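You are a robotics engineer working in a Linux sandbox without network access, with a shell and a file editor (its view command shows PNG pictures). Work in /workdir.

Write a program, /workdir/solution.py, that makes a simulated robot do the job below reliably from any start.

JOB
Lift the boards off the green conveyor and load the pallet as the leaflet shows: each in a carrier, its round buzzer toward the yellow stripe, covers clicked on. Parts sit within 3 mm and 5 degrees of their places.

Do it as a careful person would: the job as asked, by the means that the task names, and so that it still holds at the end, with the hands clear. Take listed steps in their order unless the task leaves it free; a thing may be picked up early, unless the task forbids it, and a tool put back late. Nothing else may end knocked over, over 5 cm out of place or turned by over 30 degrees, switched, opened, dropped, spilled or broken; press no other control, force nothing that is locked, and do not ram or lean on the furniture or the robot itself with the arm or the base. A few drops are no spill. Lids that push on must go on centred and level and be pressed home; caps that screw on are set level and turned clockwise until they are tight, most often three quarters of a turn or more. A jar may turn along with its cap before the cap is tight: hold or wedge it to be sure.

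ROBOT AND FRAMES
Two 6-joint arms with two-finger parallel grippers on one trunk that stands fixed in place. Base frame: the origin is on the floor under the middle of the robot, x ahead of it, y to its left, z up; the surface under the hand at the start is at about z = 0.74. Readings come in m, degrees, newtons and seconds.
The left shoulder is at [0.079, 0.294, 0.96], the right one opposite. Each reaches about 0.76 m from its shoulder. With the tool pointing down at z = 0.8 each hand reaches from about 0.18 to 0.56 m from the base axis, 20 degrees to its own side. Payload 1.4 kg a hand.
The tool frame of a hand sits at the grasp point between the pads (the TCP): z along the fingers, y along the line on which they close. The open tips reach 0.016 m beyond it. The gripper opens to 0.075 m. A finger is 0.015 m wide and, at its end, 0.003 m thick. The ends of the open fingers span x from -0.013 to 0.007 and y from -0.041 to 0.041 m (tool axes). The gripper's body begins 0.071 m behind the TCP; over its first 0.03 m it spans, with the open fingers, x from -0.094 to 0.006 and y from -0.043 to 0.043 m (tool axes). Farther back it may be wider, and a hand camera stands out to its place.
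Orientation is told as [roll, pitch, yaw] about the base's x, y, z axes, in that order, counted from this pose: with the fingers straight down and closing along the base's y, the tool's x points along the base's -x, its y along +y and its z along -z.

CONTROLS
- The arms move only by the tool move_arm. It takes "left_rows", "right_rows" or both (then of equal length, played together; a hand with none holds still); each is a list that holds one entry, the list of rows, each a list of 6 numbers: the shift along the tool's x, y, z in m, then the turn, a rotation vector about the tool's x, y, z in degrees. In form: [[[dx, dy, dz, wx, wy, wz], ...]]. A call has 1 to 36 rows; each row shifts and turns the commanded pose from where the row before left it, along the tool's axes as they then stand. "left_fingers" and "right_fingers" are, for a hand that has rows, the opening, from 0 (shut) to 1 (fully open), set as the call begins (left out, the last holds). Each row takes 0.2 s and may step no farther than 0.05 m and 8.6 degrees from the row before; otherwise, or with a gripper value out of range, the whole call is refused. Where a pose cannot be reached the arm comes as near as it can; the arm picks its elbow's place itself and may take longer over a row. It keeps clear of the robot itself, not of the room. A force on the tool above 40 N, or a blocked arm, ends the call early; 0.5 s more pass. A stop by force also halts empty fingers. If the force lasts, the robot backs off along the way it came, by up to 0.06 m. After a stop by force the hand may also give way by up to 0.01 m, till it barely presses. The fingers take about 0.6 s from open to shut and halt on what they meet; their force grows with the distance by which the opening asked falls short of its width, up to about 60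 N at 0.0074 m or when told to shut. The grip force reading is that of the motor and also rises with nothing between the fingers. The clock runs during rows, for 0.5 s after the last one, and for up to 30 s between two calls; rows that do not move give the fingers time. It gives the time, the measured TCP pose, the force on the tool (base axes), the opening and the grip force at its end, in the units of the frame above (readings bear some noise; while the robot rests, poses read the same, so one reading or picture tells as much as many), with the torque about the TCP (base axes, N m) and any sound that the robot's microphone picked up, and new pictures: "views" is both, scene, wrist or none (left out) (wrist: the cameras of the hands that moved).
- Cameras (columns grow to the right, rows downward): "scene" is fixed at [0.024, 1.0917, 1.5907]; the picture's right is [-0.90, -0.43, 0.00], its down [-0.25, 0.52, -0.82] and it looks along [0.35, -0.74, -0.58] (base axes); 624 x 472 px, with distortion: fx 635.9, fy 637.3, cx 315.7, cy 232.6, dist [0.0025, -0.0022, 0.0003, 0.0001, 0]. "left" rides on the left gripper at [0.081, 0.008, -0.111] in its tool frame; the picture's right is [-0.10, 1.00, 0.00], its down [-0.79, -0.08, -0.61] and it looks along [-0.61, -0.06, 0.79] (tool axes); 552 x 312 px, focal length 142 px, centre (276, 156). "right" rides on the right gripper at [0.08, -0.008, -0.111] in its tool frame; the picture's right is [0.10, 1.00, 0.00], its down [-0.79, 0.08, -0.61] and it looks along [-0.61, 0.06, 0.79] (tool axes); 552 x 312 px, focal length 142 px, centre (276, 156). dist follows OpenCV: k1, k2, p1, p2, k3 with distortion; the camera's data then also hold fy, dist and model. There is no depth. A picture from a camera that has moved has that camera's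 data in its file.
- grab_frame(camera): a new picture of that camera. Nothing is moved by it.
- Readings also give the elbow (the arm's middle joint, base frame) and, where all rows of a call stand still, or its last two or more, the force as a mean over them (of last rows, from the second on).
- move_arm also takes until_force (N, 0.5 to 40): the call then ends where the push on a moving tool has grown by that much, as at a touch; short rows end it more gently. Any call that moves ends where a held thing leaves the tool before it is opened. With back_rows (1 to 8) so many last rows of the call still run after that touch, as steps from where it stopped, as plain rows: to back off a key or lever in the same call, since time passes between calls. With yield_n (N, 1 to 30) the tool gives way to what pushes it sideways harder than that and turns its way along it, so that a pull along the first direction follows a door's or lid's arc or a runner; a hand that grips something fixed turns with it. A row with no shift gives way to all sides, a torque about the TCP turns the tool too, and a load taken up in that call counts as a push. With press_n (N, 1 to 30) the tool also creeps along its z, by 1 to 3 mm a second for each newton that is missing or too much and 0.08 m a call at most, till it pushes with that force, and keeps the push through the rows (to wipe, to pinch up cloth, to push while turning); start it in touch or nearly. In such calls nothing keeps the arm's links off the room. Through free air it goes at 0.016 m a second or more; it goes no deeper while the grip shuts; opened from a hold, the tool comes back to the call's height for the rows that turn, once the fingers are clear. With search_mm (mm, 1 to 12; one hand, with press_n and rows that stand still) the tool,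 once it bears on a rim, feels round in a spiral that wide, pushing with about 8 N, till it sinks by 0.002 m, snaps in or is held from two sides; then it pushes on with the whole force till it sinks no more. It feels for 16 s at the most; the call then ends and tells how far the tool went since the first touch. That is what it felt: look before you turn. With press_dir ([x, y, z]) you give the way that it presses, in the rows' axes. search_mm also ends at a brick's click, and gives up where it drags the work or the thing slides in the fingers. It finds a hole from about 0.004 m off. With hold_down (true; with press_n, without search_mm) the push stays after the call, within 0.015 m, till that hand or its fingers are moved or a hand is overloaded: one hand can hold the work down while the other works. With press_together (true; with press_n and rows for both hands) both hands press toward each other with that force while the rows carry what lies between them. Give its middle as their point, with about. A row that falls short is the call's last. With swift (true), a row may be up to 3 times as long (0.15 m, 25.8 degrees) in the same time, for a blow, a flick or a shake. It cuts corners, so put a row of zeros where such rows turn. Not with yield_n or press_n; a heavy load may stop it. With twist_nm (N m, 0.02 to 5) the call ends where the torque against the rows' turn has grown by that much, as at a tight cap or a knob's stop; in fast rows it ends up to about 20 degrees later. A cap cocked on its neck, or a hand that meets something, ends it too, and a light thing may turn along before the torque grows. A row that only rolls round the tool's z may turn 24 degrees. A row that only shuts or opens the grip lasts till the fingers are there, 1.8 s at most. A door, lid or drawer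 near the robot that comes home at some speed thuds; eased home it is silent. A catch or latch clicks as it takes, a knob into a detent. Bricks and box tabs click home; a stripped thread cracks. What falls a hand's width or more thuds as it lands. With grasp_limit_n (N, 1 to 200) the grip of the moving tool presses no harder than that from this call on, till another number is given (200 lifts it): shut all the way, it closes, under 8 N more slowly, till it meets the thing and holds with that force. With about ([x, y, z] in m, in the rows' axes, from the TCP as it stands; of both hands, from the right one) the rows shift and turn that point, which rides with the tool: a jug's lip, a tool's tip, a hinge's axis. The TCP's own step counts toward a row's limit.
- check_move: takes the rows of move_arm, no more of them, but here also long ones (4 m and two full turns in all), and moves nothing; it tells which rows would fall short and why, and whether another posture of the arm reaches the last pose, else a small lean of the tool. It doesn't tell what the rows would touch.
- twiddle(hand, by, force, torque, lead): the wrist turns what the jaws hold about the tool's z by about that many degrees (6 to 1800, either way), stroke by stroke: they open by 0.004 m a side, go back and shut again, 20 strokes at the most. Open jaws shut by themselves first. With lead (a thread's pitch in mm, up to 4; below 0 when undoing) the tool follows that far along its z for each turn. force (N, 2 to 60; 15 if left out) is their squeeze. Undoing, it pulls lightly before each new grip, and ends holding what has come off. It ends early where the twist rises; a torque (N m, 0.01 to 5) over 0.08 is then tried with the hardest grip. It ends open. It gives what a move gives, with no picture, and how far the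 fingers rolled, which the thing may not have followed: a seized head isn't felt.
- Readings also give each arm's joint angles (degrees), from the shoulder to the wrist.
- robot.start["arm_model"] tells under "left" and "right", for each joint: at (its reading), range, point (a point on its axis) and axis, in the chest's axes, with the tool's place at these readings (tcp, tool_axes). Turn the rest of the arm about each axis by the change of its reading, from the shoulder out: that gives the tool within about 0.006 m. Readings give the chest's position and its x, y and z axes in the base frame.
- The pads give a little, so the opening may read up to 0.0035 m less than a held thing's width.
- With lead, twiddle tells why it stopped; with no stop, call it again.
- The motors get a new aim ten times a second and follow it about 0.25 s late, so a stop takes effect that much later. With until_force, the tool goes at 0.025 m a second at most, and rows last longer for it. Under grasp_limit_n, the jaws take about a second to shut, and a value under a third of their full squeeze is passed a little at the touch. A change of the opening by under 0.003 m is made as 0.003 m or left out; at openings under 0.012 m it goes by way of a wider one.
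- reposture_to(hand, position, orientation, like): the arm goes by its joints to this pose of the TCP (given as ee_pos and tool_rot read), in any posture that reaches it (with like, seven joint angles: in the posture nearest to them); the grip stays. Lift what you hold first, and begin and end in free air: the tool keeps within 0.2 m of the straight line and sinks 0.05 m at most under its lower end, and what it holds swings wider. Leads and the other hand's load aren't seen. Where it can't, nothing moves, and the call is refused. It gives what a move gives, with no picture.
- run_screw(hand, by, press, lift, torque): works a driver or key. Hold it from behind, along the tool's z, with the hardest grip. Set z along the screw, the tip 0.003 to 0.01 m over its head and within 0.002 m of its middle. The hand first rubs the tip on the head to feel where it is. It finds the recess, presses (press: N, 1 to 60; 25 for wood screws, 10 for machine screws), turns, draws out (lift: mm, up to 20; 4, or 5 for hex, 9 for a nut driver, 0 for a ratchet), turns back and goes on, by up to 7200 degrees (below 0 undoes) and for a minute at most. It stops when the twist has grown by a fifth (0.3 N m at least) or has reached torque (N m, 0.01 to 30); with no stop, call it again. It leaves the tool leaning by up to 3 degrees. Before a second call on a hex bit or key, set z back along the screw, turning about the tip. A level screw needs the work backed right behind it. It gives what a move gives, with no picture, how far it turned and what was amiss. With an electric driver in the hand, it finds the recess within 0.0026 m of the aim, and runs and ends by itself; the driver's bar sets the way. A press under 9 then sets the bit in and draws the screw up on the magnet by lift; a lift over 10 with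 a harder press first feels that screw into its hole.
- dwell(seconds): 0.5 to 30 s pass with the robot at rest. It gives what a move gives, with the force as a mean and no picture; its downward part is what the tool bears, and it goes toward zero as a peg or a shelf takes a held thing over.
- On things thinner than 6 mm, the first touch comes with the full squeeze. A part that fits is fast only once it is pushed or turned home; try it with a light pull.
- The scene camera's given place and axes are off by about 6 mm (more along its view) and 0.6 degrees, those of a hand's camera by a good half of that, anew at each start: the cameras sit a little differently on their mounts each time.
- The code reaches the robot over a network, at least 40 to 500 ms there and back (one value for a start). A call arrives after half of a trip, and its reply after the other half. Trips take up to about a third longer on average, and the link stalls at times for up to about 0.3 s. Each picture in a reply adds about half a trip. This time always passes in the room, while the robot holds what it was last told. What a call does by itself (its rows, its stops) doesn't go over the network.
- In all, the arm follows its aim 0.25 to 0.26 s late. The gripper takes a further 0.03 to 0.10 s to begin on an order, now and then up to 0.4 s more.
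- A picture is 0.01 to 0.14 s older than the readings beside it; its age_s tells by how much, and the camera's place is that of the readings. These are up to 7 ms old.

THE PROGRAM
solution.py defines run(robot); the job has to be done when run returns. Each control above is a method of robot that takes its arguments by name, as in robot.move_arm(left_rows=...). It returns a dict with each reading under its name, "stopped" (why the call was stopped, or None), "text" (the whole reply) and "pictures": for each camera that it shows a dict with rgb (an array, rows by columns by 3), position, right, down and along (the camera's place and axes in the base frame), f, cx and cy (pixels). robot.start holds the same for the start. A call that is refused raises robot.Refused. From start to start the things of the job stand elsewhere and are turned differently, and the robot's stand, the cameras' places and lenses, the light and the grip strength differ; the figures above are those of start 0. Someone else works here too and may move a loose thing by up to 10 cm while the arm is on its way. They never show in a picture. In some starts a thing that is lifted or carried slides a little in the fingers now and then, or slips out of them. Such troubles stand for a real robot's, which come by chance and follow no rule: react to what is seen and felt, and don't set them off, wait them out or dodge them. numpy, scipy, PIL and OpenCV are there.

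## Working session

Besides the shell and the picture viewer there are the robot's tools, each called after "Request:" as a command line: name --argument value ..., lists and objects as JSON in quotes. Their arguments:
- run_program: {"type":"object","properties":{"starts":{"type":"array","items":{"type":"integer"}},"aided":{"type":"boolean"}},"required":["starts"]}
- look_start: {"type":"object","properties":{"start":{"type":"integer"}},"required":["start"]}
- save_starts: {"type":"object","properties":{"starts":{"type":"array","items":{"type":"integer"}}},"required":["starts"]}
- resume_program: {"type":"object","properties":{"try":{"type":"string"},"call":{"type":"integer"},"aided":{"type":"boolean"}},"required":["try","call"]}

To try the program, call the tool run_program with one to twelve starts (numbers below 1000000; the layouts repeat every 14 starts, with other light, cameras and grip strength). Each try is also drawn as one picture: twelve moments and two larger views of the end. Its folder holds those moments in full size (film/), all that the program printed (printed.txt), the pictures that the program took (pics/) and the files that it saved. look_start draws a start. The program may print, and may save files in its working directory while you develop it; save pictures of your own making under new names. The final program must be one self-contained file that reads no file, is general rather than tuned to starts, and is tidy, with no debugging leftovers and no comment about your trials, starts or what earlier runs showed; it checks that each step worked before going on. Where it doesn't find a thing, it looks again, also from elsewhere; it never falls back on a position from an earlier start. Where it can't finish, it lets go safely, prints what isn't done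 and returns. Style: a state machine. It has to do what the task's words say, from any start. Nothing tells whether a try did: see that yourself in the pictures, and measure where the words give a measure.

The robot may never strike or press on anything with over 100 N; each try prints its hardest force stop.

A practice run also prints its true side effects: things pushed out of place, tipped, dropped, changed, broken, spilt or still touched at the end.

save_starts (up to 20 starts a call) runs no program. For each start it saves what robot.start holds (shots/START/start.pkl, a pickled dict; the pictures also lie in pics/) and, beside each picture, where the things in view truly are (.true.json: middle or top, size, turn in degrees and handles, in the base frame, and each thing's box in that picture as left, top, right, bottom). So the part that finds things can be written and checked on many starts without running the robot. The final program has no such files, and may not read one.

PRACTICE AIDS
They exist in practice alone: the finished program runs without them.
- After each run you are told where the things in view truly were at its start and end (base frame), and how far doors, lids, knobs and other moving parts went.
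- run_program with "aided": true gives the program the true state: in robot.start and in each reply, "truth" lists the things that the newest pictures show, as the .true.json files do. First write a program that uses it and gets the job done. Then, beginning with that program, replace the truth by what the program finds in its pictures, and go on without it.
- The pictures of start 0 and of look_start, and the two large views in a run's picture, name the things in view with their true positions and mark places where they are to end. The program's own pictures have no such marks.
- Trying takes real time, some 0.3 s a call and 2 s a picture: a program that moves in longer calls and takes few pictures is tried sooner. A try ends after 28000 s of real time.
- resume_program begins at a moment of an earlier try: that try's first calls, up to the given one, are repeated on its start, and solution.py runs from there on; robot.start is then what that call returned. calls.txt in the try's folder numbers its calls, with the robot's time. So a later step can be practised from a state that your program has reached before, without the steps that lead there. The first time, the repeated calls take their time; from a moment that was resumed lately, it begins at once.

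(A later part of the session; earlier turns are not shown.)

```bash
cd /workdir; cat dev/src/a_geo.py dev/src/b_shapes.py dev/src/c_vision.py
```

```text
"""Load the board pallet: three carriers, then green, blue and green boards, then three covers.

Every part is found in the hand cameras' pictures by fitting a small solid model to it. A held
part and its place are measured in the same picture, so the arms' own errors drop out.

A part's frame has its origin under its middle, z up, and x along its length, pointing away from
the pallet's yellow stripe. Models are written in mm, all else in m.
"""
import re
from dataclasses import dataclass
from enum import Enum, auto

import cv2
import numpy as np
from scipy import sparse
from scipy.sparse.linalg import splu
from scipy.spatial import ConvexHull
from scipy.spatial.transform import Rotation

MM = 0.001
DEG = np.pi / 180
TABLE_Z = 0.74
BELT_Z = 0.798


# ---------------------------------------------------------------- poses

DOWN = np.diag([-1.0, 1.0, -1.0])


def pose(position=(0, 0, 0), axes=np.eye(3)):
    T = np.eye(4)
    T[:3, :3], T[:3, 3] = axes, position
    return T


def euler(roll, pitch, yaw):
    return Rotation.from_euler("xyz", [roll, pitch, yaw], degrees=True).as_matrix()


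def shift(x, y, z, yaw=0):
    """A pose from mm and degrees."""
    return pose(np.array([x, y, z]) * MM, euler(0, 0, yaw))


def inverse(T):
    return pose(-T[:3, :3].T @ T[:3, 3], T[:3, :3].T)


def apply(T, points):
    return np.asarray(points) @ T[:3, :3].T + T[:3, 3]


def moved(T, step):
    """T after a shift and a rotation vector in its own axes."""
    return T @ pose(step[:3], Rotation.from_rotvec(step[3:]).as_matrix())


def step_to(A, B):
    """The step that `moved` needs to get from A to B."""
    D = inverse(A) @ B
    return np.r_[D[:3, 3], Rotation.from_matrix(D[:3, :3]).as_rotvec()]


def offset(A, B):
    """Where B lies as seen from A, in mm and degrees."""
    return step_to(A, B) / units(1, 1, 1, 1, 1, 1)


def units(*mm_and_degrees):
    return np.array(mm_and_degrees) * [MM, MM, MM, DEG, DEG, DEG]


def yaw_of(T):
    return np.arctan2(T[1, 0], T[0, 0]) / DEG


def levelled(T, z):
    return pose((T[0, 3], T[1, 3], z), euler(0, 0, yaw_of(T)))


def distance(A, B):
    return np.linalg.norm(A[:2, 3] - B[:2, 3])


def tool_at(x, y, z, tilt, yaw=0):
    """A tool pose whose fingers point down and, by `tilt` degrees, away from the robot."""
    return pose((x, y, z), euler(0, -tilt, yaw) @ DOWN)


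# ---------------------------------------------------------------- models

# Colours of top faces, of flanks that face the part's middle, and of flanks that face outward.
PAINT = {
    "table": [(102, 116, 118)] * 3,
    "belt": [(41, 52, 38)] * 3,
    "finger": [(42, 40, 38)] * 3,
    "plate": [(62, 60, 57), (40, 40, 38), (40, 40, 38)],
    "yellow": [(200, 160, 40)] * 3,
    "guide": [(172, 161, 138), (105, 95, 78), (105, 95, 78)],
    "metal": [(144, 137, 121), (100, 95, 82), (83, 87, 82)],
    "orange": [(190, 100, 40), (125, 64, 26), (125, 64, 26)],
    "clear": [(72, 88, 106)] * 3,
    "green": [(56, 88, 56)] * 3,
    "blue": [(58, 84, 118)] * 3,
    "plug": [(120, 105, 85), (88, 78, 62), (88, 78, 62)],
    "black": [(40, 38, 34), (20, 20, 20), (20, 20, 20)],
    "white": [(165, 160, 145)] * 3,
}


class Shape:
    """Convex solids, and those of their edges that a picture shows."""

    def __init__(self):
        self.solids = []
        self.edges = np.zeros((0, 2, 3))

    def line(self, points):
        points = np.array(points, float) * MM
        self.edges = np.r_[self.edges, np.stack([points[:-1], points[1:]], 1)]

    def solid(self, corners, paint):
        corners = np.array(corners, float) * MM
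        planes = ConvexHull(corners).equations
        planes = planes[np.unique(planes.round(5), axis=0, return_index=True)[1]]
        outward = planes[:, :2] @ corners.mean(0)[:2] > 0.02
        kinds = np.where(np.abs(planes[:, 2]) > 0.5, 0, 1 + outward)
        self.solids.append((planes, corners, np.array(PAINT[paint], np.float32)[kinds], paint == "clear"))

    def prism(self, low, high, paint, edges="all"):
        self.solid(low + high, paint)
        if edges:
            self.line(high + high[:1])
        if edges == "all":
            self.line(low + low[:1])
            for pair in zip(low, high):
                self.line(pair)

    def box(self, x, y, z, paint, edges="all"):
        corners = (x[0], y[0]), (x[1], y[0]), (x[1], y[1]), (x[0], y[1])
        self.prism(*[[(*c, h) for c in corners] for h in z], paint, edges)

    def rod(self, x, y, z, radius, paint, sides=10):
        angles = np.arange(sides) * 2 * np.pi / sides
        self.prism(*[[(x + radius * np.cos(a), y + radius * np.sin(a), h) for a in angles] for h in z], paint, "top")


def joined(items, traced):
    """One shape from several (shape, pose) items, with the edges of the `traced` shapes."""
    whole = Shape()
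    for shape, T in items:
        whole.solids += [(planes @ inverse(T), apply(T, corners), *looks) for planes, corners, *looks in shape.solids]
        if shape in traced:
            whole.edges = np.r_[whole.edges, apply(T, shape.edges)]
    return whole


CORNERS = ((-1, -1), (-1, 1), (1, -1), (1, 1))
SLOT_X, SLOT_PITCH = 4.25, 104.55


def pallet_shape():
    shape = Shape()
    shape.box((-67.8, 67.5), (-160, 160), (3.6, 13), "plate")
    shape.box((-66.3, -56.8), (-156.2, 156.2), (12, 13.45), "yellow", "top")
    profile = [(0, 13), (0, 19), (1.95, 22.15), (5.25, 22.15), (5.25, 13)]
    for y0 in (-SLOT_PITCH, 0, SLOT_PITCH):
        for a, b in CORNERS:
            shape.prism(*[[(SLOT_X + a * x, y0 + b * (34.95 + u), z) for u, z in profile] for x in (34, 56.35)], "guide")
            shape.prism(*[[(SLOT_X + a * (51.1 + u), y0 + b * y, z) for u, z in profile] for y in (17.9, 35.15)], "guide")
    return shape


def carrier_shape():
    shape = Shape()
    x, inner, outer, floor, top = 50, 32.55, 34.05, 2.25, 25.9
    shape.box((-x, x), (-inner, inner), (0, floor), "metal", None)
    for b in (-1, 1):
        shape.box((-x, x), (b * inner, b * outer), (0, top), "metal", "top")
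        shape.box((b * 48.65, b * 50.35), (-6.55, 6.55), (floor, 24.8), "metal")
        shape.line([(-x, b * outer, top), (-x, b * outer, 0), (x, b * outer, 0), (x, b * outer, top)])
        shape.line([(b * x, -inner, top), (b * x, -inner, floor), (b * x, inner, floor), (b * x, inner, top)])
        shape.line([(b * x, -inner, 0), (b * x, inner, 0)])
    for a, b in CORNERS:
        shape.rod(a * 42.3, b * 27.45, (floor, 22.55), 4.35, "metal")
    return shape


def board_shape(colour):
    shape = Shape()
    face = 3.1
    shape.box((-47, 47), (-30.95, 30.95), (1.9, face), colour)
    for a, b in CORNERS:
        shape.rod(a * 43.9, b * 27.75, (2, 3.2), 2.95, "white", 8)
        shape.rod(a * 43.9, b * 27.75, (2, 3.3), 1.6, "black", 5)
    shape.rod(-37.15, -12.2, (face, 12.9), 6.55, "black")
    for x, y, top in (((-33.3, 38.4), (-28.35, -21.65), 11.75), ((-36.1, 38), (20.2, 27.2), 12.4),
                      ((-43.1, -37.15), (-0.95, 6.85), 12.75), ((37.7, 44.05), (-5.7, 15), 12.1)):
        shape.box(x, y, (face, top), "plug")
    shape.box((-9, 3), (-6.9, 5.1), (face, 5), "black", None)
    shape.box((-8, 1.9), (-5.6, 4.05), (4, 5.05), "white", "top")
    for x, y, a, b in ((10.85, -8.95, 2.3, 2.3), (13.4, 5.05, 2.3, 2.3), (22.3, -5.5, 4.8, 2)):
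        shape.box((x - a, x + a), (y - b, y + b), (face, 4.5), "black", "top")
    return shape


def cover_shape():
    shape = Shape()
    shape.box((-53, 53), (-36.8, 36.8), (0, 20.6), "clear")
    shape.box((-26.95, 26.95), (-6.65, 6.65), (21.7, 35.7), "orange")
    return shape


def hand_shape(opening):
    """The gripper in the tool's frame, with the outlines of its fingers as edges."""
    shape = Shape()
    shape.box((-94, 8), (-70, 70), (-125, -64), "finger", None)
    pad = [(-42, 0.4, -40), (-18.2, 0.4, 1.4), (-5.1, 0.4, 15.8), (6.1, 0.4, 15.8)]
    back = [(6.1, 2.85, 15.8), (6.65, 7.5, -12), (6.7, 23.2, -49.9)]
    root = [(6.7, 0.4, -66), (6.7, 27, -66), (-57, 0.4, -66), (6.65, 0.4, -12)]
    for side in (-1, 1):
        def placed(points):
            return [(x, side * (opening / MM / 2 + y), z) for x, y, z in points]
        shape.line(placed(pad + back))
        shape.solid(placed(pad + back[:2] + root[3:]), "finger")
        shape.solid(placed(pad[:1] + back[1:] + root), "finger")
    return shape


# ---------------------------------------------------------------- pictures

LUMA_CHROMA = np.array([[0.508, 0.998, 0.194], [-0.169, -0.331, 0.5], [0.5, -0.419, -0.081]], np.float32)
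BLUR = 0.75
VEILED = 10000
WIDE, NARROW = (8, 6, 4, 3, 2, 2, 1.5, 1.5), (3, 2, 1.5, 1.5)


class View:
    """A picture, the camera's pose, and the gripper as it stands in that picture."""

    def __init__(self, picture, gains, camera, hand):
        self.rgb = (np.asarray(picture["rgb"])[..., :3] * gains).astype(np.float32)
        self.focal = picture["f"]
        self.centre = np.array([picture["cx"], picture["cy"]]) - 0.5
        self.size = np.array(self.rgb.shape[1::-1])
        self.camera = camera
        self.hand = hand

    def project(self, points):
        return points[..., :2] / np.maximum(points[..., 2:], MM) * self.focal + self.centre

    def inside(self, pixels):
        return ((pixels > 4) & (pixels < self.size - 5)).all(-1)

    def colours(self, pixels, blur=0):
        image = cv2.GaussianBlur(self.rgb, (0, 0), blur) if blur > 0.3 else self.rgb
        return cv2.remap(image, pixels.astype(np.float32), None, cv2.INTER_CUBIC, borderMode=cv2.BORDER_REPLICATE)


def cast(view, items, pixels, ground="table"):
    """Render (shape, pose in the camera) items at the pixels.

    Gives 1 / depth, a number for the faces that each ray meets (0: none, from VEILED on: through
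    clear plastic), and the colour.
    """
    rays = ((pixels.reshape(-1, 2) - view.centre) / view.focal).T.astype(np.float32)
    count = rays.shape[1]
    near, face = np.zeros(count, np.float32), np.zeros(count, np.int64)
    palette, veils, first = [np.array(PAINT[ground][:1], np.float32)], [], 1
    for shape, T in items:
        for planes, corners, colours, clear in shape.solids:
            corners = apply(T, corners)
            if corners[:, 2].min() > 2 * MM:
                flat = corners[:, :2] / corners[:, 2:]
                low, high = flat.min(0), flat.max(0)
                k = np.flatnonzero((rays[0] >= low[0]) & (rays[0] <= high[0]) & (rays[1] >= low[1]) & (rays[1] <= high[1]))
            else:
                k = np.arange(count)
            normals = planes[:, :3] @ T[:3, :3].T
            gaps = planes[:, 3] - normals @ T[:3, 3]
            front = np.flatnonzero(gaps > 0)
            if not len(k) or not len(front):
                continue
            slopes = (-normals / gaps[:, None]).astype(np.float32)
            nearness = slopes[:, :2] @ rays[:, k] + slopes[:, 2:]
            entry = nearness[front].min(0)
            hit = entry > np.maximum(nearness[gaps <= 0].max(0), near[k])
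            met = first + front[nearness[front][:, hit].argmin(0)]
            if clear:
                veils.append((k[hit], entry[hit], met))
            else:
                near[k[hit]], face[k[hit]] = entry[hit], met
            palette.append(colours)
            first += len(colours)
    colour = np.concatenate(palette)[face]
    for k, entry, met in veils:
        before = entry > near[k]
        face[k[before]] += met[before] * VEILED
        colour[k[before]] += 0.5 * (np.array(PAINT["clear"][0]) - colour[k[before]])
    grid = pixels.shape[:-1]
    return near.reshape(grid), face.reshape(grid), colour.reshape(*grid, 3)


def edge_points(view, items, target, most):
    """Visible points on the edges of the target item, their normals in the picture, and their stretch of edge."""
    shape, T = target
    ends = apply(T, shape.edges)
    spans = view.project(ends[:, 1]) - view.project(ends[:, 0])
    lengths = np.linalg.norm(spans, axis=1)
    counts = np.where((ends[..., 2] > 0.01).all(1), np.minimum(lengths / 1.5 + 0.3, 300), 0).astype(int)
    edge = np.repeat(np.arange(len(counts)), counts)
    index = np.arange(len(edge)) - np.repeat(np.cumsum(counts) - counts, counts)
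    points = shape.edges[edge, 0] + (shape.edges[edge, 1] - shape.edges[edge, 0]) * ((index + 0.5) / counts[edge])[:, None]
    seen = apply(T, points)
    k = np.flatnonzero(view.inside(view.project(seen)))
    if len(k):
        near, face, _ = cast(view, items, view.project(seen[k]))
        k = k[(near * (seen[k, 2] - 0.4 * MM) < 1) & ((face < VEILED) | shape.solids[0][3])]
    if len(k) > most:
        k = k[np.linspace(0, len(k) - 1, most).astype(int)]
    along = spans[edge[k]] / lengths[edge[k], None]
    return points[k], np.c_[-along[:, 1], along[:, 0]], edge[k] * 40 + index[k] // 10


def learn_colours(face, stretch, nominal, kernel, observed, trust):
    """The colours of the faces that best explain the observed profiles; the ground may vary along an edge."""
    keys = np.where(face > 0, face, -1 - stretch[:, None])
    _, first, label = np.unique(keys, return_index=True, return_inverse=True)
    label = label.ravel()
    mixing = sparse.kron(sparse.identity(len(face)), kernel * (kernel > 0.004), format="csr") \
        @ sparse.csr_matrix((np.ones(len(label)), (np.arange(len(label)), label)))
    observed = observed.reshape(-1, 3)
    prior = nominal.reshape(-1, 3)[first]
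    prior = prior * observed.mean(0) / (mixing @ prior).mean(0)
    system = splu((mixing.T @ mixing + trust * sparse.identity(len(first))).tocsc())
    return system.solve(mixing.T @ observed + trust * prior)[label].reshape(nominal.shape)


def edge_offsets(view, items, pixels, normals, stretch, reach, ground):
    """Slide the rendered colour profile across each edge point by up to `reach` pixels.

    Gives the best offset, its weight, and the weight that a perfect match would have.
    """
    pitch = 0.25 if reach <= 2 else 0.5
    soften = max(0, reach / 5 - 0.3)
    sigma = np.hypot(BLUR, soften)
    half, pad, slide = (int(round(x / pitch)) for x in (2 * sigma + 0.5, 2 * sigma, reach))

    def across(n):
        return pixels[:, None] + ((np.arange(-n, n) + 0.5) * pitch)[:, None] * normals[:, None]

    _, face, colour = cast(view, items, across(half + pad), ground)
    seen = view.colours(across(half + slide), soften)
    kernel = np.exp(-0.5 * ((np.arange(2 * half)[:, None] + pad - np.arange(2 * (half + pad))) * pitch / sigma) ** 2)
    kernel /= kernel.sum(1, keepdims=True)
    if reach <= 3:
        every = int(0.5 / pitch)
        colour = learn_colours(face, stretch, colour, kernel[::every], seen[:, slide:slide + 2 * half:every],
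                               0.3 if reach <= 2 else 3)
    space = LUMA_CHROMA * np.array([[1], [1], [1]] if reach <= 2 else [[1], [2], [2]], np.float32)
    colour, seen = colour @ space.T, seen @ space.T
    window = np.sqrt(np.hanning(2 * half + 2)[1:-1]).astype(np.float32)
    window /= window.sum()
    profile = kernel @ colour
    profile -= (window @ profile)[:, None]
    windows = np.lib.stride_tricks.sliding_window_view(seen, 2 * half, axis=1)
    cross = np.einsum("nsci,nic->ns", windows, (profile * window[:, None]).astype(np.float32))
    spread = np.maximum((windows ** 2 @ window - (windows @ window) ** 2).sum(2), 0)
    energy = (profile ** 2).sum(2) @ window + 1e-6
    gain = np.clip(cross / energy[:, None], *((0.75, 1.3) if reach <= 3 else (0.5, 1.6)))
    match = 2 * gain * cross / (spread + gain ** 2 * energy[:, None] + 12)
    offsets = np.arange(1 - slide, slide) * pitch
    before, peak, after = match[:, :-2], match[:, 1:-1], match[:, 2:]
    score = np.where((peak >= before) & (peak > after), peak - 0.25 * (offsets / reach) ** 2, -1)
    best = np.arange(len(pixels)), score.argmax(1)
    before, peak, after = before[best], peak[best], after[best]
    found = offsets[best[1]] + 0.5 * pitch * (before - after) / np.minimum(before - 2 * peak + after, -1e-6)
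    jump = ((colour[:, half + pad] - colour[:, half + pad - 1]) ** 2).sum(1)
    possible = jump / (jump + 625) * energy / (energy + 40)
    weight = possible * np.where(score[best] > 0, np.clip((peak - 0.4) / 0.5, 0, 1) ** 2, 0)
    return np.where(weight > 0, found, 0), weight, possible


def fit(view, shape, T, sigmas, others=(), reaches=WIDE, ground="table"):
    """Refine a shape's pose in the camera.

    Gives the pose, and the share of the expected edges that the picture shows there.
    """
    prior, stiffness = T, 1 / np.square(sigmas)
    for reach in reaches:
        items = [(shape, T), *others]
        points, normals, stretch = edge_points(view, items, items[0], 1000 if reach <= 2 else 500)
        if len(points) < 20:
            return T, 0.0
        pixels = view.project(apply(T, points))
        offsets, weight, possible = edge_offsets(view, items, pixels, normals, stretch, reach, ground)
        aim = (pixels * normals).sum(1) + offsets
        for scale in (0.7, 0.5, 0.3, 0.3):
            seen = apply(T, points)
            miss = aim - (view.project(seen) * normals).sum(1)
            slope = normals * view.focal / seen[:, 2:]
            slope = np.c_[slope, -(slope * seen[:, :2]).sum(1) / seen[:, 2]] @ T[:3, :3]
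            J = np.c_[slope, np.cross(points, slope)]
            w = weight / (1 + (miss / (scale * reach)) ** 2) ** 2
            T = moved(T, np.linalg.solve(J.T @ (J * w[:, None]) + np.diag(stiffness),
                                         J.T @ (w * miss) + step_to(T, prior) * stiffness))
    return T, float((weight * (np.abs(miss) < 0.5)).sum() / (possible.sum() + 5))


def tones(rgb):
    """Colour features that shade and glare change little."""
    r, g, b = np.moveaxis(np.log(np.maximum(rgb, 0) + 8), -1, 0)
    return np.stack([np.arcsinh(4 * (r - b + 0.14)), np.arcsinh(4 * (2 * g - r - b)) * 0.7, 0.33 * (r + g + b)], -1).astype(np.float32)


def search(view, shape, centre, span, yaws, ground, most, lean=np.eye(3)):
    """Likely poses of a shape within `span` of the pose `centre`, with their scores, best first.

    The picture is turned into a map and compared with the shape as rendered at each yaw.
    """
    cell, eye = 2.5 * MM, inverse(view.camera)
    corners = np.concatenate([solid[1] for solid in shape.solids])
    size = np.abs(corners).max(0)
    half = int(np.hypot(size[0], size[1]) / cell) + 5

    def grid(n):
        x, y = np.mgrid[-n:n + 1, -n:n + 1] * cell
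        return np.stack([x, y, np.full_like(x, 0.6 * size[2])], -1)

    def slide(image, template):
        return cv2.matchTemplate(image, template, cv2.TM_CCORR)

    pixels = view.project(apply(eye, grid(half + int(span / cell)) + centre[:3, 3]))
    valid = (view.inside(pixels) & (cast(view, [view.hand], pixels)[1] == 0)).astype(np.float32)
    chart = tones(view.colours(pixels)) * valid[..., None]
    patch = view.project(apply(eye, grid(half) + centre[:3, 3]))
    scores = []
    for yaw in yaws:
        turn = euler(0, 0, yaw) @ lean
        mask = (np.abs(grid(half) @ turn)[..., :2] < size[:2] + 9 * MM).all(-1).astype(np.float32)
        model = cv2.GaussianBlur(cast(view, [(shape, eye @ pose(centre[:3, 3], turn))], patch, ground)[2], (0, 0), 1)
        model = tones(model) * mask[..., None]
        count = slide(valid, mask) + 1e-3
        chart_sum = np.stack([slide(chart[..., i], mask) for i in range(3)])
        model_sum = np.stack([slide(valid, model[..., i]) for i in range(3)])
        shared = (chart_sum * model_sum).sum(0) / count
        total = slide((chart ** 2).sum(2), mask) + slide(valid, (model ** 2).sum(2)) - 2 * shared
        missing = (1.05 - count / mask.sum()) * model[mask > 0].var(0).sum() * mask.sum()
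        scores.append(2 * (slide(chart, model) - shared) / (total + missing))
    scores = np.array(scores)
    found = []
    while len(found) < most and scores.max() > 0.2:
        k, i, j = np.unravel_index(scores.argmax(), scores.shape)
        place = centre[:3, 3] + np.array([i - scores.shape[1] // 2, j - scores.shape[2] // 2, 0]) * cell
        found.append((pose(place, euler(0, 0, yaws[k]) @ lean), float(scores.max())))
        scores[:, max(i - 22, 0):i + 23, max(j - 22, 0):j + 23] = 0
    return found


def likeness(view, target, others=(), ground="table"):
    """How well the colours on and closely around a fitted item agree with its model (1: fully)."""
    outline = view.project(apply(target[1], np.concatenate([solid[1] for solid in target[0].solids])))
    low, high = np.maximum(outline.min(0) - 6, 0), np.minimum(outline.max(0) + 6, view.size - 1)
    if (high - low < 12).any():
        return 0.0
    pixels = np.stack(np.meshgrid(np.arange(low[0], high[0]), np.arange(low[1], high[1])), -1)
    own = cast(view, [target], pixels)[1] > 0
    mask = (cv2.dilate(own.astype(np.uint8), np.ones((7, 7))) > 0) & (cast(view, [view.hand], pixels)[1] == 0)
    if (own & mask).sum() < 50:
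        return 0.0
    model = tones(cv2.GaussianBlur(cast(view, [target, *others], pixels, ground)[2], (0, 0), 1.4))[mask]
    seen = tones(view.colours(pixels, 1.2))[mask]
    bias = ((seen - model).mean(0) ** 2) @ [1, 1, 0.3]
    model, seen = model - model.mean(0), seen - seen.mean(0)
    return float(2 * (model * seen).sum(1).mean() / (model.var(0).sum() + seen.var(0).sum() + bias))
```

```bash
cd /workdir; cat dev/src/d_arm.py dev/src/e_world.py
```

```text
# ---------------------------------------------------------------- arms

JOINTS = [0, 1, 3, 4, 5, 6]
STIFFNESS = np.array([80, 80, 80, 10, 10, 10])
FULL_OPENING = 0.075


class Arm:
    """One arm with its camera. Poses given to and by it are true ones, as far as it has learnt its errors."""

    def __init__(self, robot, side):
        self.robot, self.side = robot, side
        self.sign = 1 if side == "left" else -1
        model, chest = robot.start["arm_model"][side], np.array(robot.start["chest position"])
        self.zero = np.array(model["at"])[JOINTS]
        self.limits = np.array(model["range"])[JOINTS].T + [[2, 2, 20, 2, 2, 2], [-2] * 6]
        self.pivots = np.array(model["point"])[JOINTS] + chest
        self.axes = np.array(model["axis"])[JOINTS]
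        self.axes /= np.linalg.norm(self.axes, axis=1)[:, None]
        self.zero_pose = pose(model["tcp"] + chest, Rotation.from_matrix(np.transpose(model["tool_axes"])).as_matrix())
        # What the motors' readings lack of the true joint angles, and how unsure that is. The wrist's
        # errors turn the tool, but leave it in its place when it points down in front of the shoulder.
        self.errors = np.zeros(6)
        self.doubt = np.diag(np.square([0.3, 0.4, 0.4, 2.5, 2.5, 3]))
        self.offsets = np.zeros((3, 6))
        ahead = self.solve(tool_at(0.4, self.pivots[0, 1], 0.8, 0), self.zero)[0]
        self.offsets[:, 3:] = -self.forward(ahead)[1][:3, 3:]
        # Friction holds each joint until its aim lies `slack` to either side of `bias`.
        self.slack = np.array([0.27, 1.45, 0.75, 0.65, 0.65, 0.6])
        self.bias = np.array([0, 0, -0.45, 0.05, 0, 0])
        self.sounds = []
        self.read(robot.start)
        self.aim = self.reading
        self.mount = inverse(self.reading) @ self.told_camera(robot.start["pictures"][side])
        self.told_mount = self.mount
        self.gains = np.ones(3)

    # Kinematics

    def forward(self, angles, errors=np.zeros(6)):
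        """The tool's pose, and its shift and turn per degree of each joint."""
        turns = Rotation.from_rotvec(self.axes * ((angles + errors - self.zero) * DEG)[:, None]).as_matrix()
        T, axes, pivots = pose(self.offsets @ errors), np.zeros((6, 3)), np.zeros((6, 3))
        for i, (turn, pivot) in enumerate(zip(turns, self.pivots)):
            axes[i], pivots[i] = T[:3, :3] @ self.axes[i], apply(T, pivot)
            T = T @ pose(pivot - turn @ pivot, turn)
        T = T @ self.zero_pose
        return T, np.c_[np.cross(axes, T[:3, 3] - pivots), axes].T * DEG

    def solve(self, goal, angles, errors=np.zeros(6)):
        """The joint angles that come nearest to a pose, and how far they miss it."""
        weights = np.array([1, 1, 1, 0.3, 0.3, 0.3])
        for _ in range(40):
            T, J = self.forward(angles, errors)
            miss = np.r_[goal[:3, 3] - T[:3, 3], Rotation.from_matrix(goal[:3, :3] @ T[:3, :3].T).as_rotvec()] * weights
            if np.linalg.norm(miss) < 1e-5:
                break
            J = J * weights[:, None]
            pull = J.T @ miss
            J[:, (angles <= self.limits[0]) & (pull < 0) | (angles >= self.limits[1]) & (pull > 0)] = 0
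            step = np.linalg.solve(J.T @ J + (1e-9 + 1e-4 * miss @ miss) * np.eye(6), J.T @ miss)
            if np.abs(step).max() < 1e-3:
                break
            angles = np.clip(angles + step * min(1, 15 / np.abs(step).max()), *self.limits)
        return angles, np.linalg.norm(miss)

    def elbow(self, goal):
        """How far the elbow is bent with the tool at this pose; 0 if that is out of reach or too near the trunk."""
        angles, miss = self.solve(goal, self.zero, self.errors)
        return angles[2] if miss < 0.1 * MM and angles[2] < 152 else 0

    @property
    def tool(self):
        return self.forward(self.angles, self.errors)[0]

    # Moving

    def read(self, reply):
        side = self.side
        self.reading = pose(reply[side + "_ee_pos"], euler(*reply[side + "_tool_rot"]) @ DOWN)
        self.angles = self.solve(self.reading, np.array(reply[side + "_joint angles"])[JOINTS])[0]
        self.opening = reply[side + "_gripper_width"]
        self.force = np.array(reply[side + "_force"])
        self.stopped = reply["stopped"]
        self.sounds += re.findall("snap|pop", str(reply.get("heard")))

    def send(self, aims, opening=None, **options):
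        """Command the tool through these poses, as they are read."""
        side, rows, start = self.side, [], self.aim
        for aim in aims:
            for goal in line(start, aim, 0.048, 8.4):
                rows.append((step_to(start, goal) / [1, 1, 1, DEG, DEG, DEG]).tolist())
                start = goal
        if opening is not None:
            options[side + "_fingers"] = float(np.clip(opening / FULL_OPENING, 0, 1))
        try:
            for first in range(0, len(rows), 36):
                reply = self.robot.move_arm(**{side + "_rows": [rows[first:first + 36]]}, **options)
                self.read(reply)
                if not self.stopped and "out of reach" in reply["text"]:
                    # The robot has cut its rows short; this tells it anew to aim at where it stands.
                    self.robot.reposture_to(hand=side, position=reply[side + "_ee_pos"],
                                            orientation=reply[side + "_tool_rot"], like=reply[side + "_joint angles"])
                    self.stopped = "out of reach"
                if self.stopped:
                    break
        except self.robot.Refused:
            self.stopped = "refused"
        self.aim = self.reading if self.stopped else start

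    def lead(self):
        """How far each joint's aim is ahead of its reading."""
        return self.solve(self.aim, self.angles)[0] - self.angles

    def go(self, *goals, pace=0.035, rest=1, opening=None, touching=False):
        """Move along straight lines, with each joint's aim kept ahead by its friction."""
        path, start = [self.angles], self.tool
        for goal in goals:
            steps = line(start, goal, pace, max(pace * 200, 1))
            if goal is goals[-1] and len(steps) > 1:
                steps[-1:] = [moved(steps[-2], step_to(steps[-2], goal) * share) for share in (0.55, 0.88, 1)]
            for step in steps:
                path.append(self.solve(step, path[-1], self.errors)[0])
            start = goal
        way, aims = np.clip((self.lead() - self.bias) / self.slack, -1, 1), []
        for before, after in zip(path, path[1:]):
            way = np.clip(way + (after - before) / 0.12, -1, 1)
            aims.append(self.forward(after + self.bias + self.slack * way)[0])
        self.send(aims + aims[-1:] * rest, opening)
        if not self.stopped and not touching:
            drawn = way * np.sign(path[-1] - path[-2]) > 0.99
            short = np.clip(path[-1] - self.angles, -0.6, 0.6) * drawn
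            self.bias = self.bias + 0.35 * short
            self.slack = np.maximum(self.slack + 0.2 * short * way, 0.1)

    def fingers(self, opening, rows=3, **options):
        self.send([self.aim] * rows, opening, **options)

    def press(self, point, push):
        """Push through a point with a force in newtons, by aiming the soft joints beyond their places."""
        tool, J = self.forward(self.angles, self.errors)
        torques = J.T @ np.r_[push, np.cross(point - tool[:3, 3], push)] / DEG
        wanted = torques / STIFFNESS / DEG + self.bias + self.slack * np.clip(torques / 0.3, -1, 1)
        lead = self.lead()
        shares = [*np.linspace(0.1, 1, 10), 1, 1]
        self.send([self.forward(self.angles + lead + (wanted - lead) * share)[0] for share in shares])

    # Seeing

    @staticmethod
    def told_camera(picture):
        axes = np.transpose([picture["right"], picture["down"], picture["along"]])
        return pose(picture["position"], Rotation.from_matrix(axes).as_matrix())

    def look(self):
        picture = self.robot.grab_frame(camera=self.side)["pictures"][self.side]
        self.angles = self.solve(self.told_camera(picture) @ inverse(self.told_mount), self.angles)[0]
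        return View(picture, self.gains, self.tool @ self.mount, (hand_shape(self.opening), inverse(self.mount)))

    def placed(self, angles, seen):
        """The base pose of what was seen at these joint angles, and its change with the joints' errors."""
        tool, J = self.forward(angles, self.errors)
        T = tool @ self.mount @ seen
        J[:3] += np.cross(J[3:].T, T[:3, 3] - tool[:3, 3]).T + self.offsets
        return T, J

    def learn(self, seen, height, earlier, noise):
        """Refine the joints' errors from a level thing at a known height that may have been seen before."""
        def update(miss, J, sigmas):
            spread = J @ self.doubt @ J.T + np.diag(np.square(sigmas))
            if miss @ np.linalg.solve(spread, miss) < 16:
                gain = self.doubt @ J.T @ np.linalg.inv(spread)
                self.errors = self.errors - gain @ miss
                self.doubt = self.doubt - gain @ J @ self.doubt

        self.doubt = self.doubt + 0.08 ** 2 * np.eye(6)
        T, J = self.placed(self.angles, seen)
        update(np.array([T[2, 3] - height, -T[1, 2], T[0, 2]]), J[2:5], noise[2:5])
        if earlier:
            (T, J), (T0, J0) = self.placed(self.angles, seen), self.placed(*earlier)
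            update(np.r_[T[:2, 3] - T0[:2, 3], yaw_of(inverse(T0) @ T) * DEG], (J - J0)[[0, 1, 5]], noise[[0, 1, 5]])

    def unsure(self, seen):
        """Sigmas for the pose of a thing that is known to lie level at a known height."""
        J = self.placed(self.angles, seen)[1]
        return np.hypot(np.sqrt(np.diag(J @ self.doubt @ J.T)), units(15, 15, 1.5, 0.5, 0.5, 8))


def line(start, goal, longest, widest):
    """Evenly spaced poses from start (left out) to goal."""
    step = step_to(start, goal)
    count = int(max(1, np.ceil(np.linalg.norm(step[:3]) / longest), np.ceil(np.linalg.norm(step[3:]) / DEG / widest)))
    return [moved(start, step * (i + 1) / count) for i in range(count)]


# ---------------------------------------------------------------- the parts

@dataclass(frozen=True)
class Kind:
    """How a kind of part is handled. Lengths are in mm."""
    name: str
    top: float          # its height
    tips: tuple         # x and z of the fingertips on it
    width: float        # the fingers' opening when they hold it
    openings: tuple     # their opening to take it, and to let it go
    squeeze: float      # N
    carry: float        # the height of its foot over the table on its way
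    seat: float         # the height of its foot in its slot
    rim: float          # how far over its seat it meets what it fits into
    play: float         # how far off it may be there
    low: float          # how near over its seat it has to come before it is pressed or let go


CARRIER = Kind("carrier", 26, (-15, 13), 67.6, (75, 75), 30, 55, 13, 9.2, 1.8, 3.5)
BOARD = Kind("board", 12.9, (-5, 9), 52.8, (63, 59), 25, 105, 34.4, 3.2, 1.8, 4.7)
COVER = Kind("cover", 35.7, (0, 25.5), 13, (36, 30), 200, 85, 31.85, 7.2, 1.0, 4.4)
SHAPES = {"carrier": carrier_shape(), "cover": cover_shape(),
          "green board": board_shape("green"), "blue board": board_shape("blue")}
PALLET = pallet_shape()
TIP = np.array([0.5, 0, 15.8]) * MM
ASKEW = units(12, 12, 8, 6, 6, 8)


class Part:
    """One step of the leaflet: a part and the slot (1 left, 0 middle, -1 right) that it goes to."""

    def __init__(self, kind, slot, name=None):
        self.kind, self.slot, self.name = kind, slot, name or kind.name
        self.shape = SHAPES[self.name]
        self.turns = (0, 180) if kind is BOARD else (0,)    # the ways round that it can be told apart
        self.pose = None        # where it lies loose, in the base frame
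        self.level = True       # whether it lies flat on the table or the belt
        self.home = None        # where it last lay flat
        self.place = None       # where it is on the pallet, once it is loaded
        self.surveys = 0        # how often the table was searched for it
        self.tries = 0          # how often it was looked for or reached for
        self.misses = 0         # how often it failed to sit right
        self.clicked = False

    def __str__(self):
        return f"{self.name} in the {('middle', 'left', 'right')[self.slot]} slot"


def grip(x, z, tilt):
    """The tool's pose in a part's frame with the middle of the fingertips' ends at (x, 0, z) mm."""
    axes = euler(0, -tilt, 0) @ DOWN
    return pose(np.array([x, 0, z]) * MM - axes @ TIP, axes)


def ground_under(T):
    return "belt" if T[2, 3] > BELT_Z - 5 * MM else "table"


def aside(miss):
    """How far off sideways the corners of a part are, in mm, at this offset."""
    return max(abs(miss[0]) + 0.6 * abs(miss[5]), abs(miss[1]) + 0.85 * abs(miss[5]))


def perch(miss):
    """How much a board at this offset seems to lie on its carrier's far end tab, and on its left wall."""
    return np.array([miss[0] - miss[4], miss[1] + miss[3] + 0.7])


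def judge(view, shape, start, sigmas, others, ground, reaches=WIDE):
    """Fit a shape; gives its pose in the camera and a quality, which is 0 if the picture doesn't show it there."""
    others, ground = [view.hand, *others], "belt" if ground == "belt" else "table"
    seen, share = fit(view, shape, start, sigmas, others, reaches, ground)
    like = likeness(view, (shape, seen), others, ground)
    P('      judge', round(share, 2), round(like, 2), offset(np.eye(4), view.camera @ seen)) #DBG
    return seen, share + like if share > 0.35 and like > 0.5 and share + like > 1 else 0


def spot(view, shape, centre, span, yaws, sigmas, ground, others=(), most=3, turns=(0,)):
    """Poses in the camera, with their quality, at which the picture shows a shape near `centre`."""
    found = []
    for start, score in search(view, shape, centre, span, yaws, ground, most):
        if distance(start, centre) > 0.03:
            closer = search(view, shape, start, 0.025, yaw_of(start) + np.array([-8, -4, 0, 4, 8]), ground, 1)
            start, score = closer[0] if closer else (start, 0)
        if score > 0.3:
            start = inverse(view.camera) @ start
            tried = [judge(view, shape, start @ shift(0, 0, 0, turn), sigmas(start), others, ground) for turn in turns]
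            found.append(max(tried, key=lambda item: item[1]))
    return [item for item in found if item[1]]


def colour_fits(view, part, seen):
    """Whether a board that was seen is more like this part than like a board of the other colour."""
    likes = {name: likeness(view, (shape, seen), [view.hand], ground_under(view.camera @ seen))
             for name, shape in SHAPES.items() if name.endswith(part.kind.name)}
    P('      colour', likes) #DBG
    return max(likes, key=likes.get) == part.name


def at_stop_bar(view, T):
    """Whether the belt's yellow stop bar leaves no room for a finger to the right of a board."""
    strip = np.array([[(x, -43, 0) for x in range(-44, 45, 4)]]) * MM
    pixels = view.project(apply(inverse(view.camera) @ T, strip))
    free = view.inside(pixels) & (cast(view, [view.hand], pixels)[1] == 0)
    yellow = tones(view.colours(pixels))[..., 0] > 1.5
    P('      bar', free.sum(), np.median(tones(view.colours(pixels))[free], 0)) #DBG
    return (yellow & free).sum() > 0.4 * free.sum()
```

```bash
cd /workdir; sed -n 1,300p dev/src/f_job.py
```

```text
# ---------------------------------------------------------------- the job

DOWN4 = pose((0, 0, 0), DOWN) #DBG
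class State(Enum):
    CALIBRATE = auto()
    CHOOSE = auto()
    HAND_ON = auto()
    FIND = auto()
    APPROACH = auto()
    CLEAR = auto()
    GRASP = auto()
    DRAG = auto()
    CARRY = auto()
    SEAT = auto()
    CLICK = auto()
    RELEASE = auto()
    CHECK = auto()
    RECOVER = auto()
    SEEK = auto()
    SET_DOWN = auto()
    INSPECT = auto()
    FINISH = auto()
    DONE = auto()


TRIES = 20
TRAVEL_Z = 0.89
# Where each kind is looked for: the arm, its tool's pose, and the middle of what it sees.
SURVEYS = {
    CARRIER: [("right", (0.37, -0.35, 1.0, 22), (450, -350, 740)), ("right", (0.5, -0.35, 0.97, 22), (560, -350, 740)),
              ("right", (0.38, -0.5, 0.97, 10), (430, -500, 740)), ("right", (0.45, -0.2, 0.97, 20), (520, -200, 740))],
    BOARD: [("left", (0.494, 0.38, 0.943, 20), (520, 380, 798)), ("left", (0.48, 0.48, 0.96, 20), (520, 500, 798)),
            ("left", (0.48, 0.28, 0.96, 15), (520, 280, 798)), ("left", (0.36, 0.36, 0.95, 10), (400, 360, 740))],
    COVER: [("left", (0.505, 0.02, 0.944, 30), (600, 0, 740)), ("right", (0.53, -0.17, 0.94, 25), (600, -170, 740)),
            ("left", (0.53, 0.13, 0.94, 25), (600, 130, 740))],
}


class Job:
    """The state machine: each state is a method that returns the next state."""

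    def __init__(self, robot):
        self.arms = {side: Arm(robot, side) for side in ("left", "right")}
        self.arm = None
        self.parts = [Part(CARRIER, slot) for slot in (0, 1, -1)] \
            + [Part(BOARD, slot, f"{colour} board") for slot, colour in ((-1, "green"), (0, "blue"), (1, "green"))] \
            + [Part(COVER, slot) for slot in (0, 1, -1)]
        self.part = None
        self.pallet = shift(430, 0, 740)
        self.sightings = {}
        self.grip = None        # the planned pose of the tool on the part
        self.held = None        # the part's pose in the tool
        self.clarity = 0        # how clearly the last picture showed it there
        self.goal = None        # its seat, as last seen
        self.stopover = None    # where it is to be set down instead

    def run(self):
        state = State.CALIBRATE
        while state is not State.DONE:
            P(state.name, self.part) #DBG
            state = getattr(self, state.name.lower())()

    # What is where

    def in_slot(self, kind):
        """The part of this kind that shares the slot with the present one."""
        return next(part for part in self.parts if part.kind is kind and part.slot == self.part.slot)

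    def seat_of(self, part):
        """A part's place on the pallet: in its slot, or on the carrier as that stands there."""
        slot = shift(SLOT_X, part.slot * SLOT_PITCH, 0) if part.kind is CARRIER else self.in_slot(CARRIER).place
        return levelled(slot, part.kind.seat * MM)

    def load(self, *without):
        """The shape of the pallet with the parts that are loaded."""
        parts = [(part.shape, part.place) for part in self.parts if part.place is not None and part not in without]
        return joined([(PALLET, np.eye(4)), *parts], (PALLET, SHAPES["carrier"]))

    def over_pallet(self, T, margin):
        return (np.abs(offset(self.pallet, T)[:2]) < np.array([68, 160]) + margin).all()

    def sits(self, part, miss):
        """Whether a part that is seen at this offset from its seat is loaded."""
        if part.kind is BOARD and part.misses < 4 and (np.abs(perch(miss)) > ((2.7, 3) if part.misses else (1.3, 1.8))).any():
            return False
        return (np.abs(miss) < (3, 3, 3.5, 4, 4, 4)).all() and (part.clicked or part.kind is not COVER)

    def facing(self):
        """The part's pose, turned round if need be so that its x points away from the hand."""
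        return self.part.pose @ shift(0, 0, 0, 0 if self.grip[1, 1] > 0 else 180)

    def holds(self):
        return abs(self.arm.opening / MM - self.part.kind.width) < 2.5 and "left the tool" not in str(self.arm.stopped)

    def may_try(self):
        self.part.tries += 1
        return self.part.tries <= TRIES

    # Getting about

    def use(self, side):
        """Make this the working arm, with the other one out of its way."""
        if self.arm and self.arm.side != side:
            self.park()
        self.arm = self.arms[side]
        return self.arm

    def travel(self, goal, opening=None):
        """Take the empty hand to a pose, over everything on the table."""
        def raised(T):
            return pose((*T[:2, 3], max(T[2, 3], TRAVEL_Z)), T[:3, :3])

        tool = self.arm.tool
        way = [raised(tool), raised(goal)] if distance(tool, goal) > 0.03 else []
        self.arm.go(*[T for T in way if T[2, 3] <= TRAVEL_Z], goal, rest=2, opening=opening)

    def park(self):
        self.travel(tool_at(0.3, self.arm.sign * 0.33, 0.95, 0))

    def bring(self, goal, higher=0):
        """Take the held part over a place, at its carrying height; tells whether it came along."""
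        def high(T):
            return pose((*T[:2, 3], TABLE_Z + (self.part.kind.carry + higher) * MM), T[:3, :3]) @ inverse(self.held)

        arm = self.arm
        if arm.tool[2, 3] < high(arm.tool @ self.held)[2, 3] - 8 * MM:
            arm.go(high(arm.tool @ self.held), pace=0.015)
        if self.holds():
            arm.go(high(goal), rest=2)
        return self.holds()

    def plan(self, goal, back=0):
        """The arm and the most upright grip with which it works easily at the part and at a goal, or None.

        The grip lies `back` mm nearer than usual, and keeps the camera above the pallet's load.
        """
        part, (x, z) = self.part, self.part.kind.tips
        tops = [other.kind.seat + other.kind.top for other in self.parts if other.place is not None]
        turn = shift(0, 0, 0, 180 if abs(yaw_of(part.pose)) > 115 else 0)
        options = []
        for side, arm in self.arms.items():
            for tilt in range(6, 47, 2):
                G = turn @ grip(x - back, z, tilt)
                camera = part.pose @ G @ arm.told_mount
                below = max([CARRIER.top, *tops]) if self.over_pallet(camera, 50) else CARRIER.top
                if camera[2, 3] < TABLE_Z + (below + 16) * MM:
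                    break
                here, there = (arm.elbow(T @ G) and min(arm.elbow(T @ G), arm.elbow(shift(0, 0, 50) @ T @ G))
                               for T in (part.pose, goal))
                if min(here, there) > 24:
                    strain = np.maximum([tilt - 28, 55 - here, 40 - here, 62 - there, 44 - there], 0)
                    options.append((tilt + strain @ [1, 0.5, 1, 1, 1.5], side, G))
                if min(here, there) > 62:
                    break
        return min(options, key=lambda option: option[0])[1:] if options else None

    def stopovers(self):
        """Free places on the table for a part that can't go to its seat yet, or not with one grip."""
        home = [self.part.home] if self.part.home is not None and not self.part.level else []
        return home + [shift(x, y, 740, yaw) for yaw in (0, -90, 90) for x, y in ((360, 460), (460, -340))]

    # Seeing

    def note(self, view, name, seen, height, noise):
        """Learn from a level thing that was seen; gives its pose in the base frame."""
        arm = self.arm
        arm.learn(seen, height, self.sightings.get((name, arm.side)), noise)
        self.sightings[name, arm.side] = arm.angles, seen
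        view.camera = arm.tool @ arm.mount
        return view.camera @ seen

    def see_pallet(self, view, others=()):
        """Find the pallet with its load, where it was or else anywhere near; gives its pose in the camera."""
        load, start = self.load(), inverse(view.camera) @ self.pallet
        seen, share = fit(view, load, start, self.arm.unsure(start), [view.hand, *others])
        P('    pallet', round(share, 2), offset(start, seen)) #DBG
        if share < 0.65:
            yaws = yaw_of(self.pallet) + np.arange(-32, 33, 8)
            found = spot(view, load, levelled(self.pallet, TABLE_Z), 0.15, yaws, self.arm.unsure, "table", others, 2)
            if not found:
                return None
            seen = max(found, key=lambda item: item[1])[0]
        self.pallet = self.note(view, "pallet", seen, TABLE_Z, units(1.5, 1.5, 1.5, 0.35, 0.35, 0.4))
        return seen

    def see_seat(self, view, seen):
        """The part's seat in the camera, and the loaded pallet as an item; `seen` is where the part itself is."""
        others = [(self.part.shape, seen)]
        pallet = self.see_pallet(view, others)
        if pallet is None:
            return None, None
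        seat = self.seat_of(self.part)
        if self.part.kind is not CARRIER:
            carrier = self.in_slot(CARRIER)
            stands, share = fit(view, carrier.shape, pallet @ carrier.place, units(0.7, 0.7, 0.05, 0.02, 0.02, 0.5),
                                [view.hand, (self.load(carrier), pallet), *others], NARROW)
            P('    carrier', round(share, 2), offset(pallet @ carrier.place, stands)[[0, 1, 5]]) #DBG
            if share > 0.5:
                seat = levelled(inverse(pallet) @ stands, seat[2, 3])
        return pallet @ seat, (self.load(), pallet)

    def backdrop(self, view):
        """The loaded pallet as an item, if the part lies on or at it."""
        pallet = self.see_pallet(view) if self.over_pallet(self.part.pose, 60) else None
        return [] if pallet is None else [(self.load(), pallet)]

    def see_part(self, view, span):
        """Find the loose part again near where it was."""
        part, ground = self.part, ground_under(self.part.pose)
        if not part.level:
            others = self.backdrop(view)
            seen, quality = judge(view, part.shape, inverse(view.camera) @ part.pose, ASKEW / 2, others, ground)
            part.pose = view.camera @ seen if quality else part.pose
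            return quality > 0
        height = BELT_Z if ground == "belt" else TABLE_Z
        yaws = yaw_of(part.pose) + np.arange(-4, 5) * (8 if span > 0.05 else 2)
        found = spot(view, part.shape, levelled(part.pose, height), span, yaws, self.arm.unsure, ground,
                     most=3 if span > 0.05 else 1, turns=part.turns if span > 0.05 else (0,))
        found = [seen for seen, _ in found if colour_fits(view, part, seen) and not self.over_pallet(view.camera @ seen, 10)]
        if not found:
            return False
        seen = min(found, key=lambda seen: distance(view.camera @ seen, part.pose))
        part.home = part.pose = self.note(view, "part", seen, height, units(2, 2, 2, 0.8, 0.8, 0.8))
        return True

    def see_held(self, view, others=()):
        """Measure how the part lies in the fingers. It can slide and turn only between their faces."""
        arm, planned = self.arm, inverse(self.grip)
        slid = step_to(planned, self.held) * [1, 0, 1, 0, 1, 0]
        # A wide search would take one face of the carrier's thin walls for the other.
        tracking = WIDE[5:] if self.part.kind is CARRIER else WIDE[2:]
        best, clarity = None, 0.37
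        for x, pitch in ((0, 0), (-7, 0), (7, 0), (0, -8), (0, 8), (0, -16), (0, 16)):
            start = inverse(arm.mount) @ moved(planned, slid + units(x, 0, 0, 0, pitch, 0))
            seen, share = fit(view, self.part.shape, start, units(4, 1, 4, 0.6, 5, 0.8), [view.hand, *others],
                              WIDE if x or pitch else tracking)
            P('    held', round(share, 2), offset(planned, arm.mount @ seen)) #DBG
            if share > clarity:
                best, clarity = seen, share + 0.04
            if share > self.clarity - 0.14:
                break
        if best is not None:
            self.held, self.clarity = arm.mount @ best, max(clarity, 0.56)
        return best is not None

    def measure(self):
        """How far the held part is from its seat, in mm and degrees, from one picture of both."""
        arm = self.arm
        view = arm.look()
        seat, pallet = self.see_seat(view, inverse(arm.mount) @ self.held)
        if seat is None or not self.see_held(view, [pallet]):
            return None
        self.goal = view.camera @ seat
        miss = offset(self.goal, arm.tool @ self.held)
        P('  miss', miss, arm.force, TRUTH(self.part.kind.name, self.goal)) #DBG
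        return miss

    # States

    def calibrate(self):
        """Find each camera's place from its own fingers, and each arm's errors from the pallet."""
        for side in ("right", "left"):
            self.arm = self.arms[side]
            self.park()
        for side in ("left", "right"):
            arm = self.use(side)
            for y in (0.32, 0.4, 0.24):
                arm.go(tool_at(0.27, arm.sign * y, 0.83, -15), opening=FULL_OPENING, rest=2)
                view = arm.look()
                gains = np.array(PAINT["table"][0]) / np.median(view.rgb[70:125, 170:380], (0, 1))
                view.rgb *= gains
                seen, share = fit(view, *view.hand, units(3.5, 3.5, 3.5, 0.3, 0.3, 0.3), reaches=(10, 8) + WIDE)
                P('  fingers', share) #DBG
                if share > 0.65:
                    arm.mount, arm.gains = inverse(seen), gains
                    break
            for x, y, z, tilt, yaw in ((0.407, 0.02, 0.944, 15, 0), (0.42, 0.12, 0.88, 0, -20), (0.46, -0.03, 0.87, 25, 10)):
                arm.go(tool_at(x, arm.sign * y, z, tilt, arm.sign * yaw), rest=2)
                self.see_pallet(arm.look())
            P('  pallet', offset(np.eye(4), self.pallet), arm.errors, TRUTH('pallet', self.pallet)) #DBG
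        return State.CHOOSE if self.sightings else State.FINISH

    def choose(self):
        """Take up the leaflet's next step whose slot is ready for it."""
        for i, part in enumerate(self.parts):
            ready = all(other.place is not None for other in self.parts[:i] if other.slot == part.slot)
            if part.place is None and part.tries < TRIES and ready:
                self.part = part
                if part.pose is not None:
                    return State.APPROACH
                return State.HAND_ON if part.kind is CARRIER and part.slot == 1 else State.FIND
        return State.INSPECT

    def hand_on(self):
        """If the right arm hardly reaches the left slot, the left arm fills that from the middle one."""
        part, middle = self.part, self.parts[0]
        if middle.place is None or self.arms["right"].elbow(self.pallet @ self.seat_of(part) @ grip(*CARRIER.tips, 26)) > 55:
            return State.FIND
        part.pose, part.level = self.pallet @ middle.place, False
        self.parts[0] = Part(CARRIER, 0)
```

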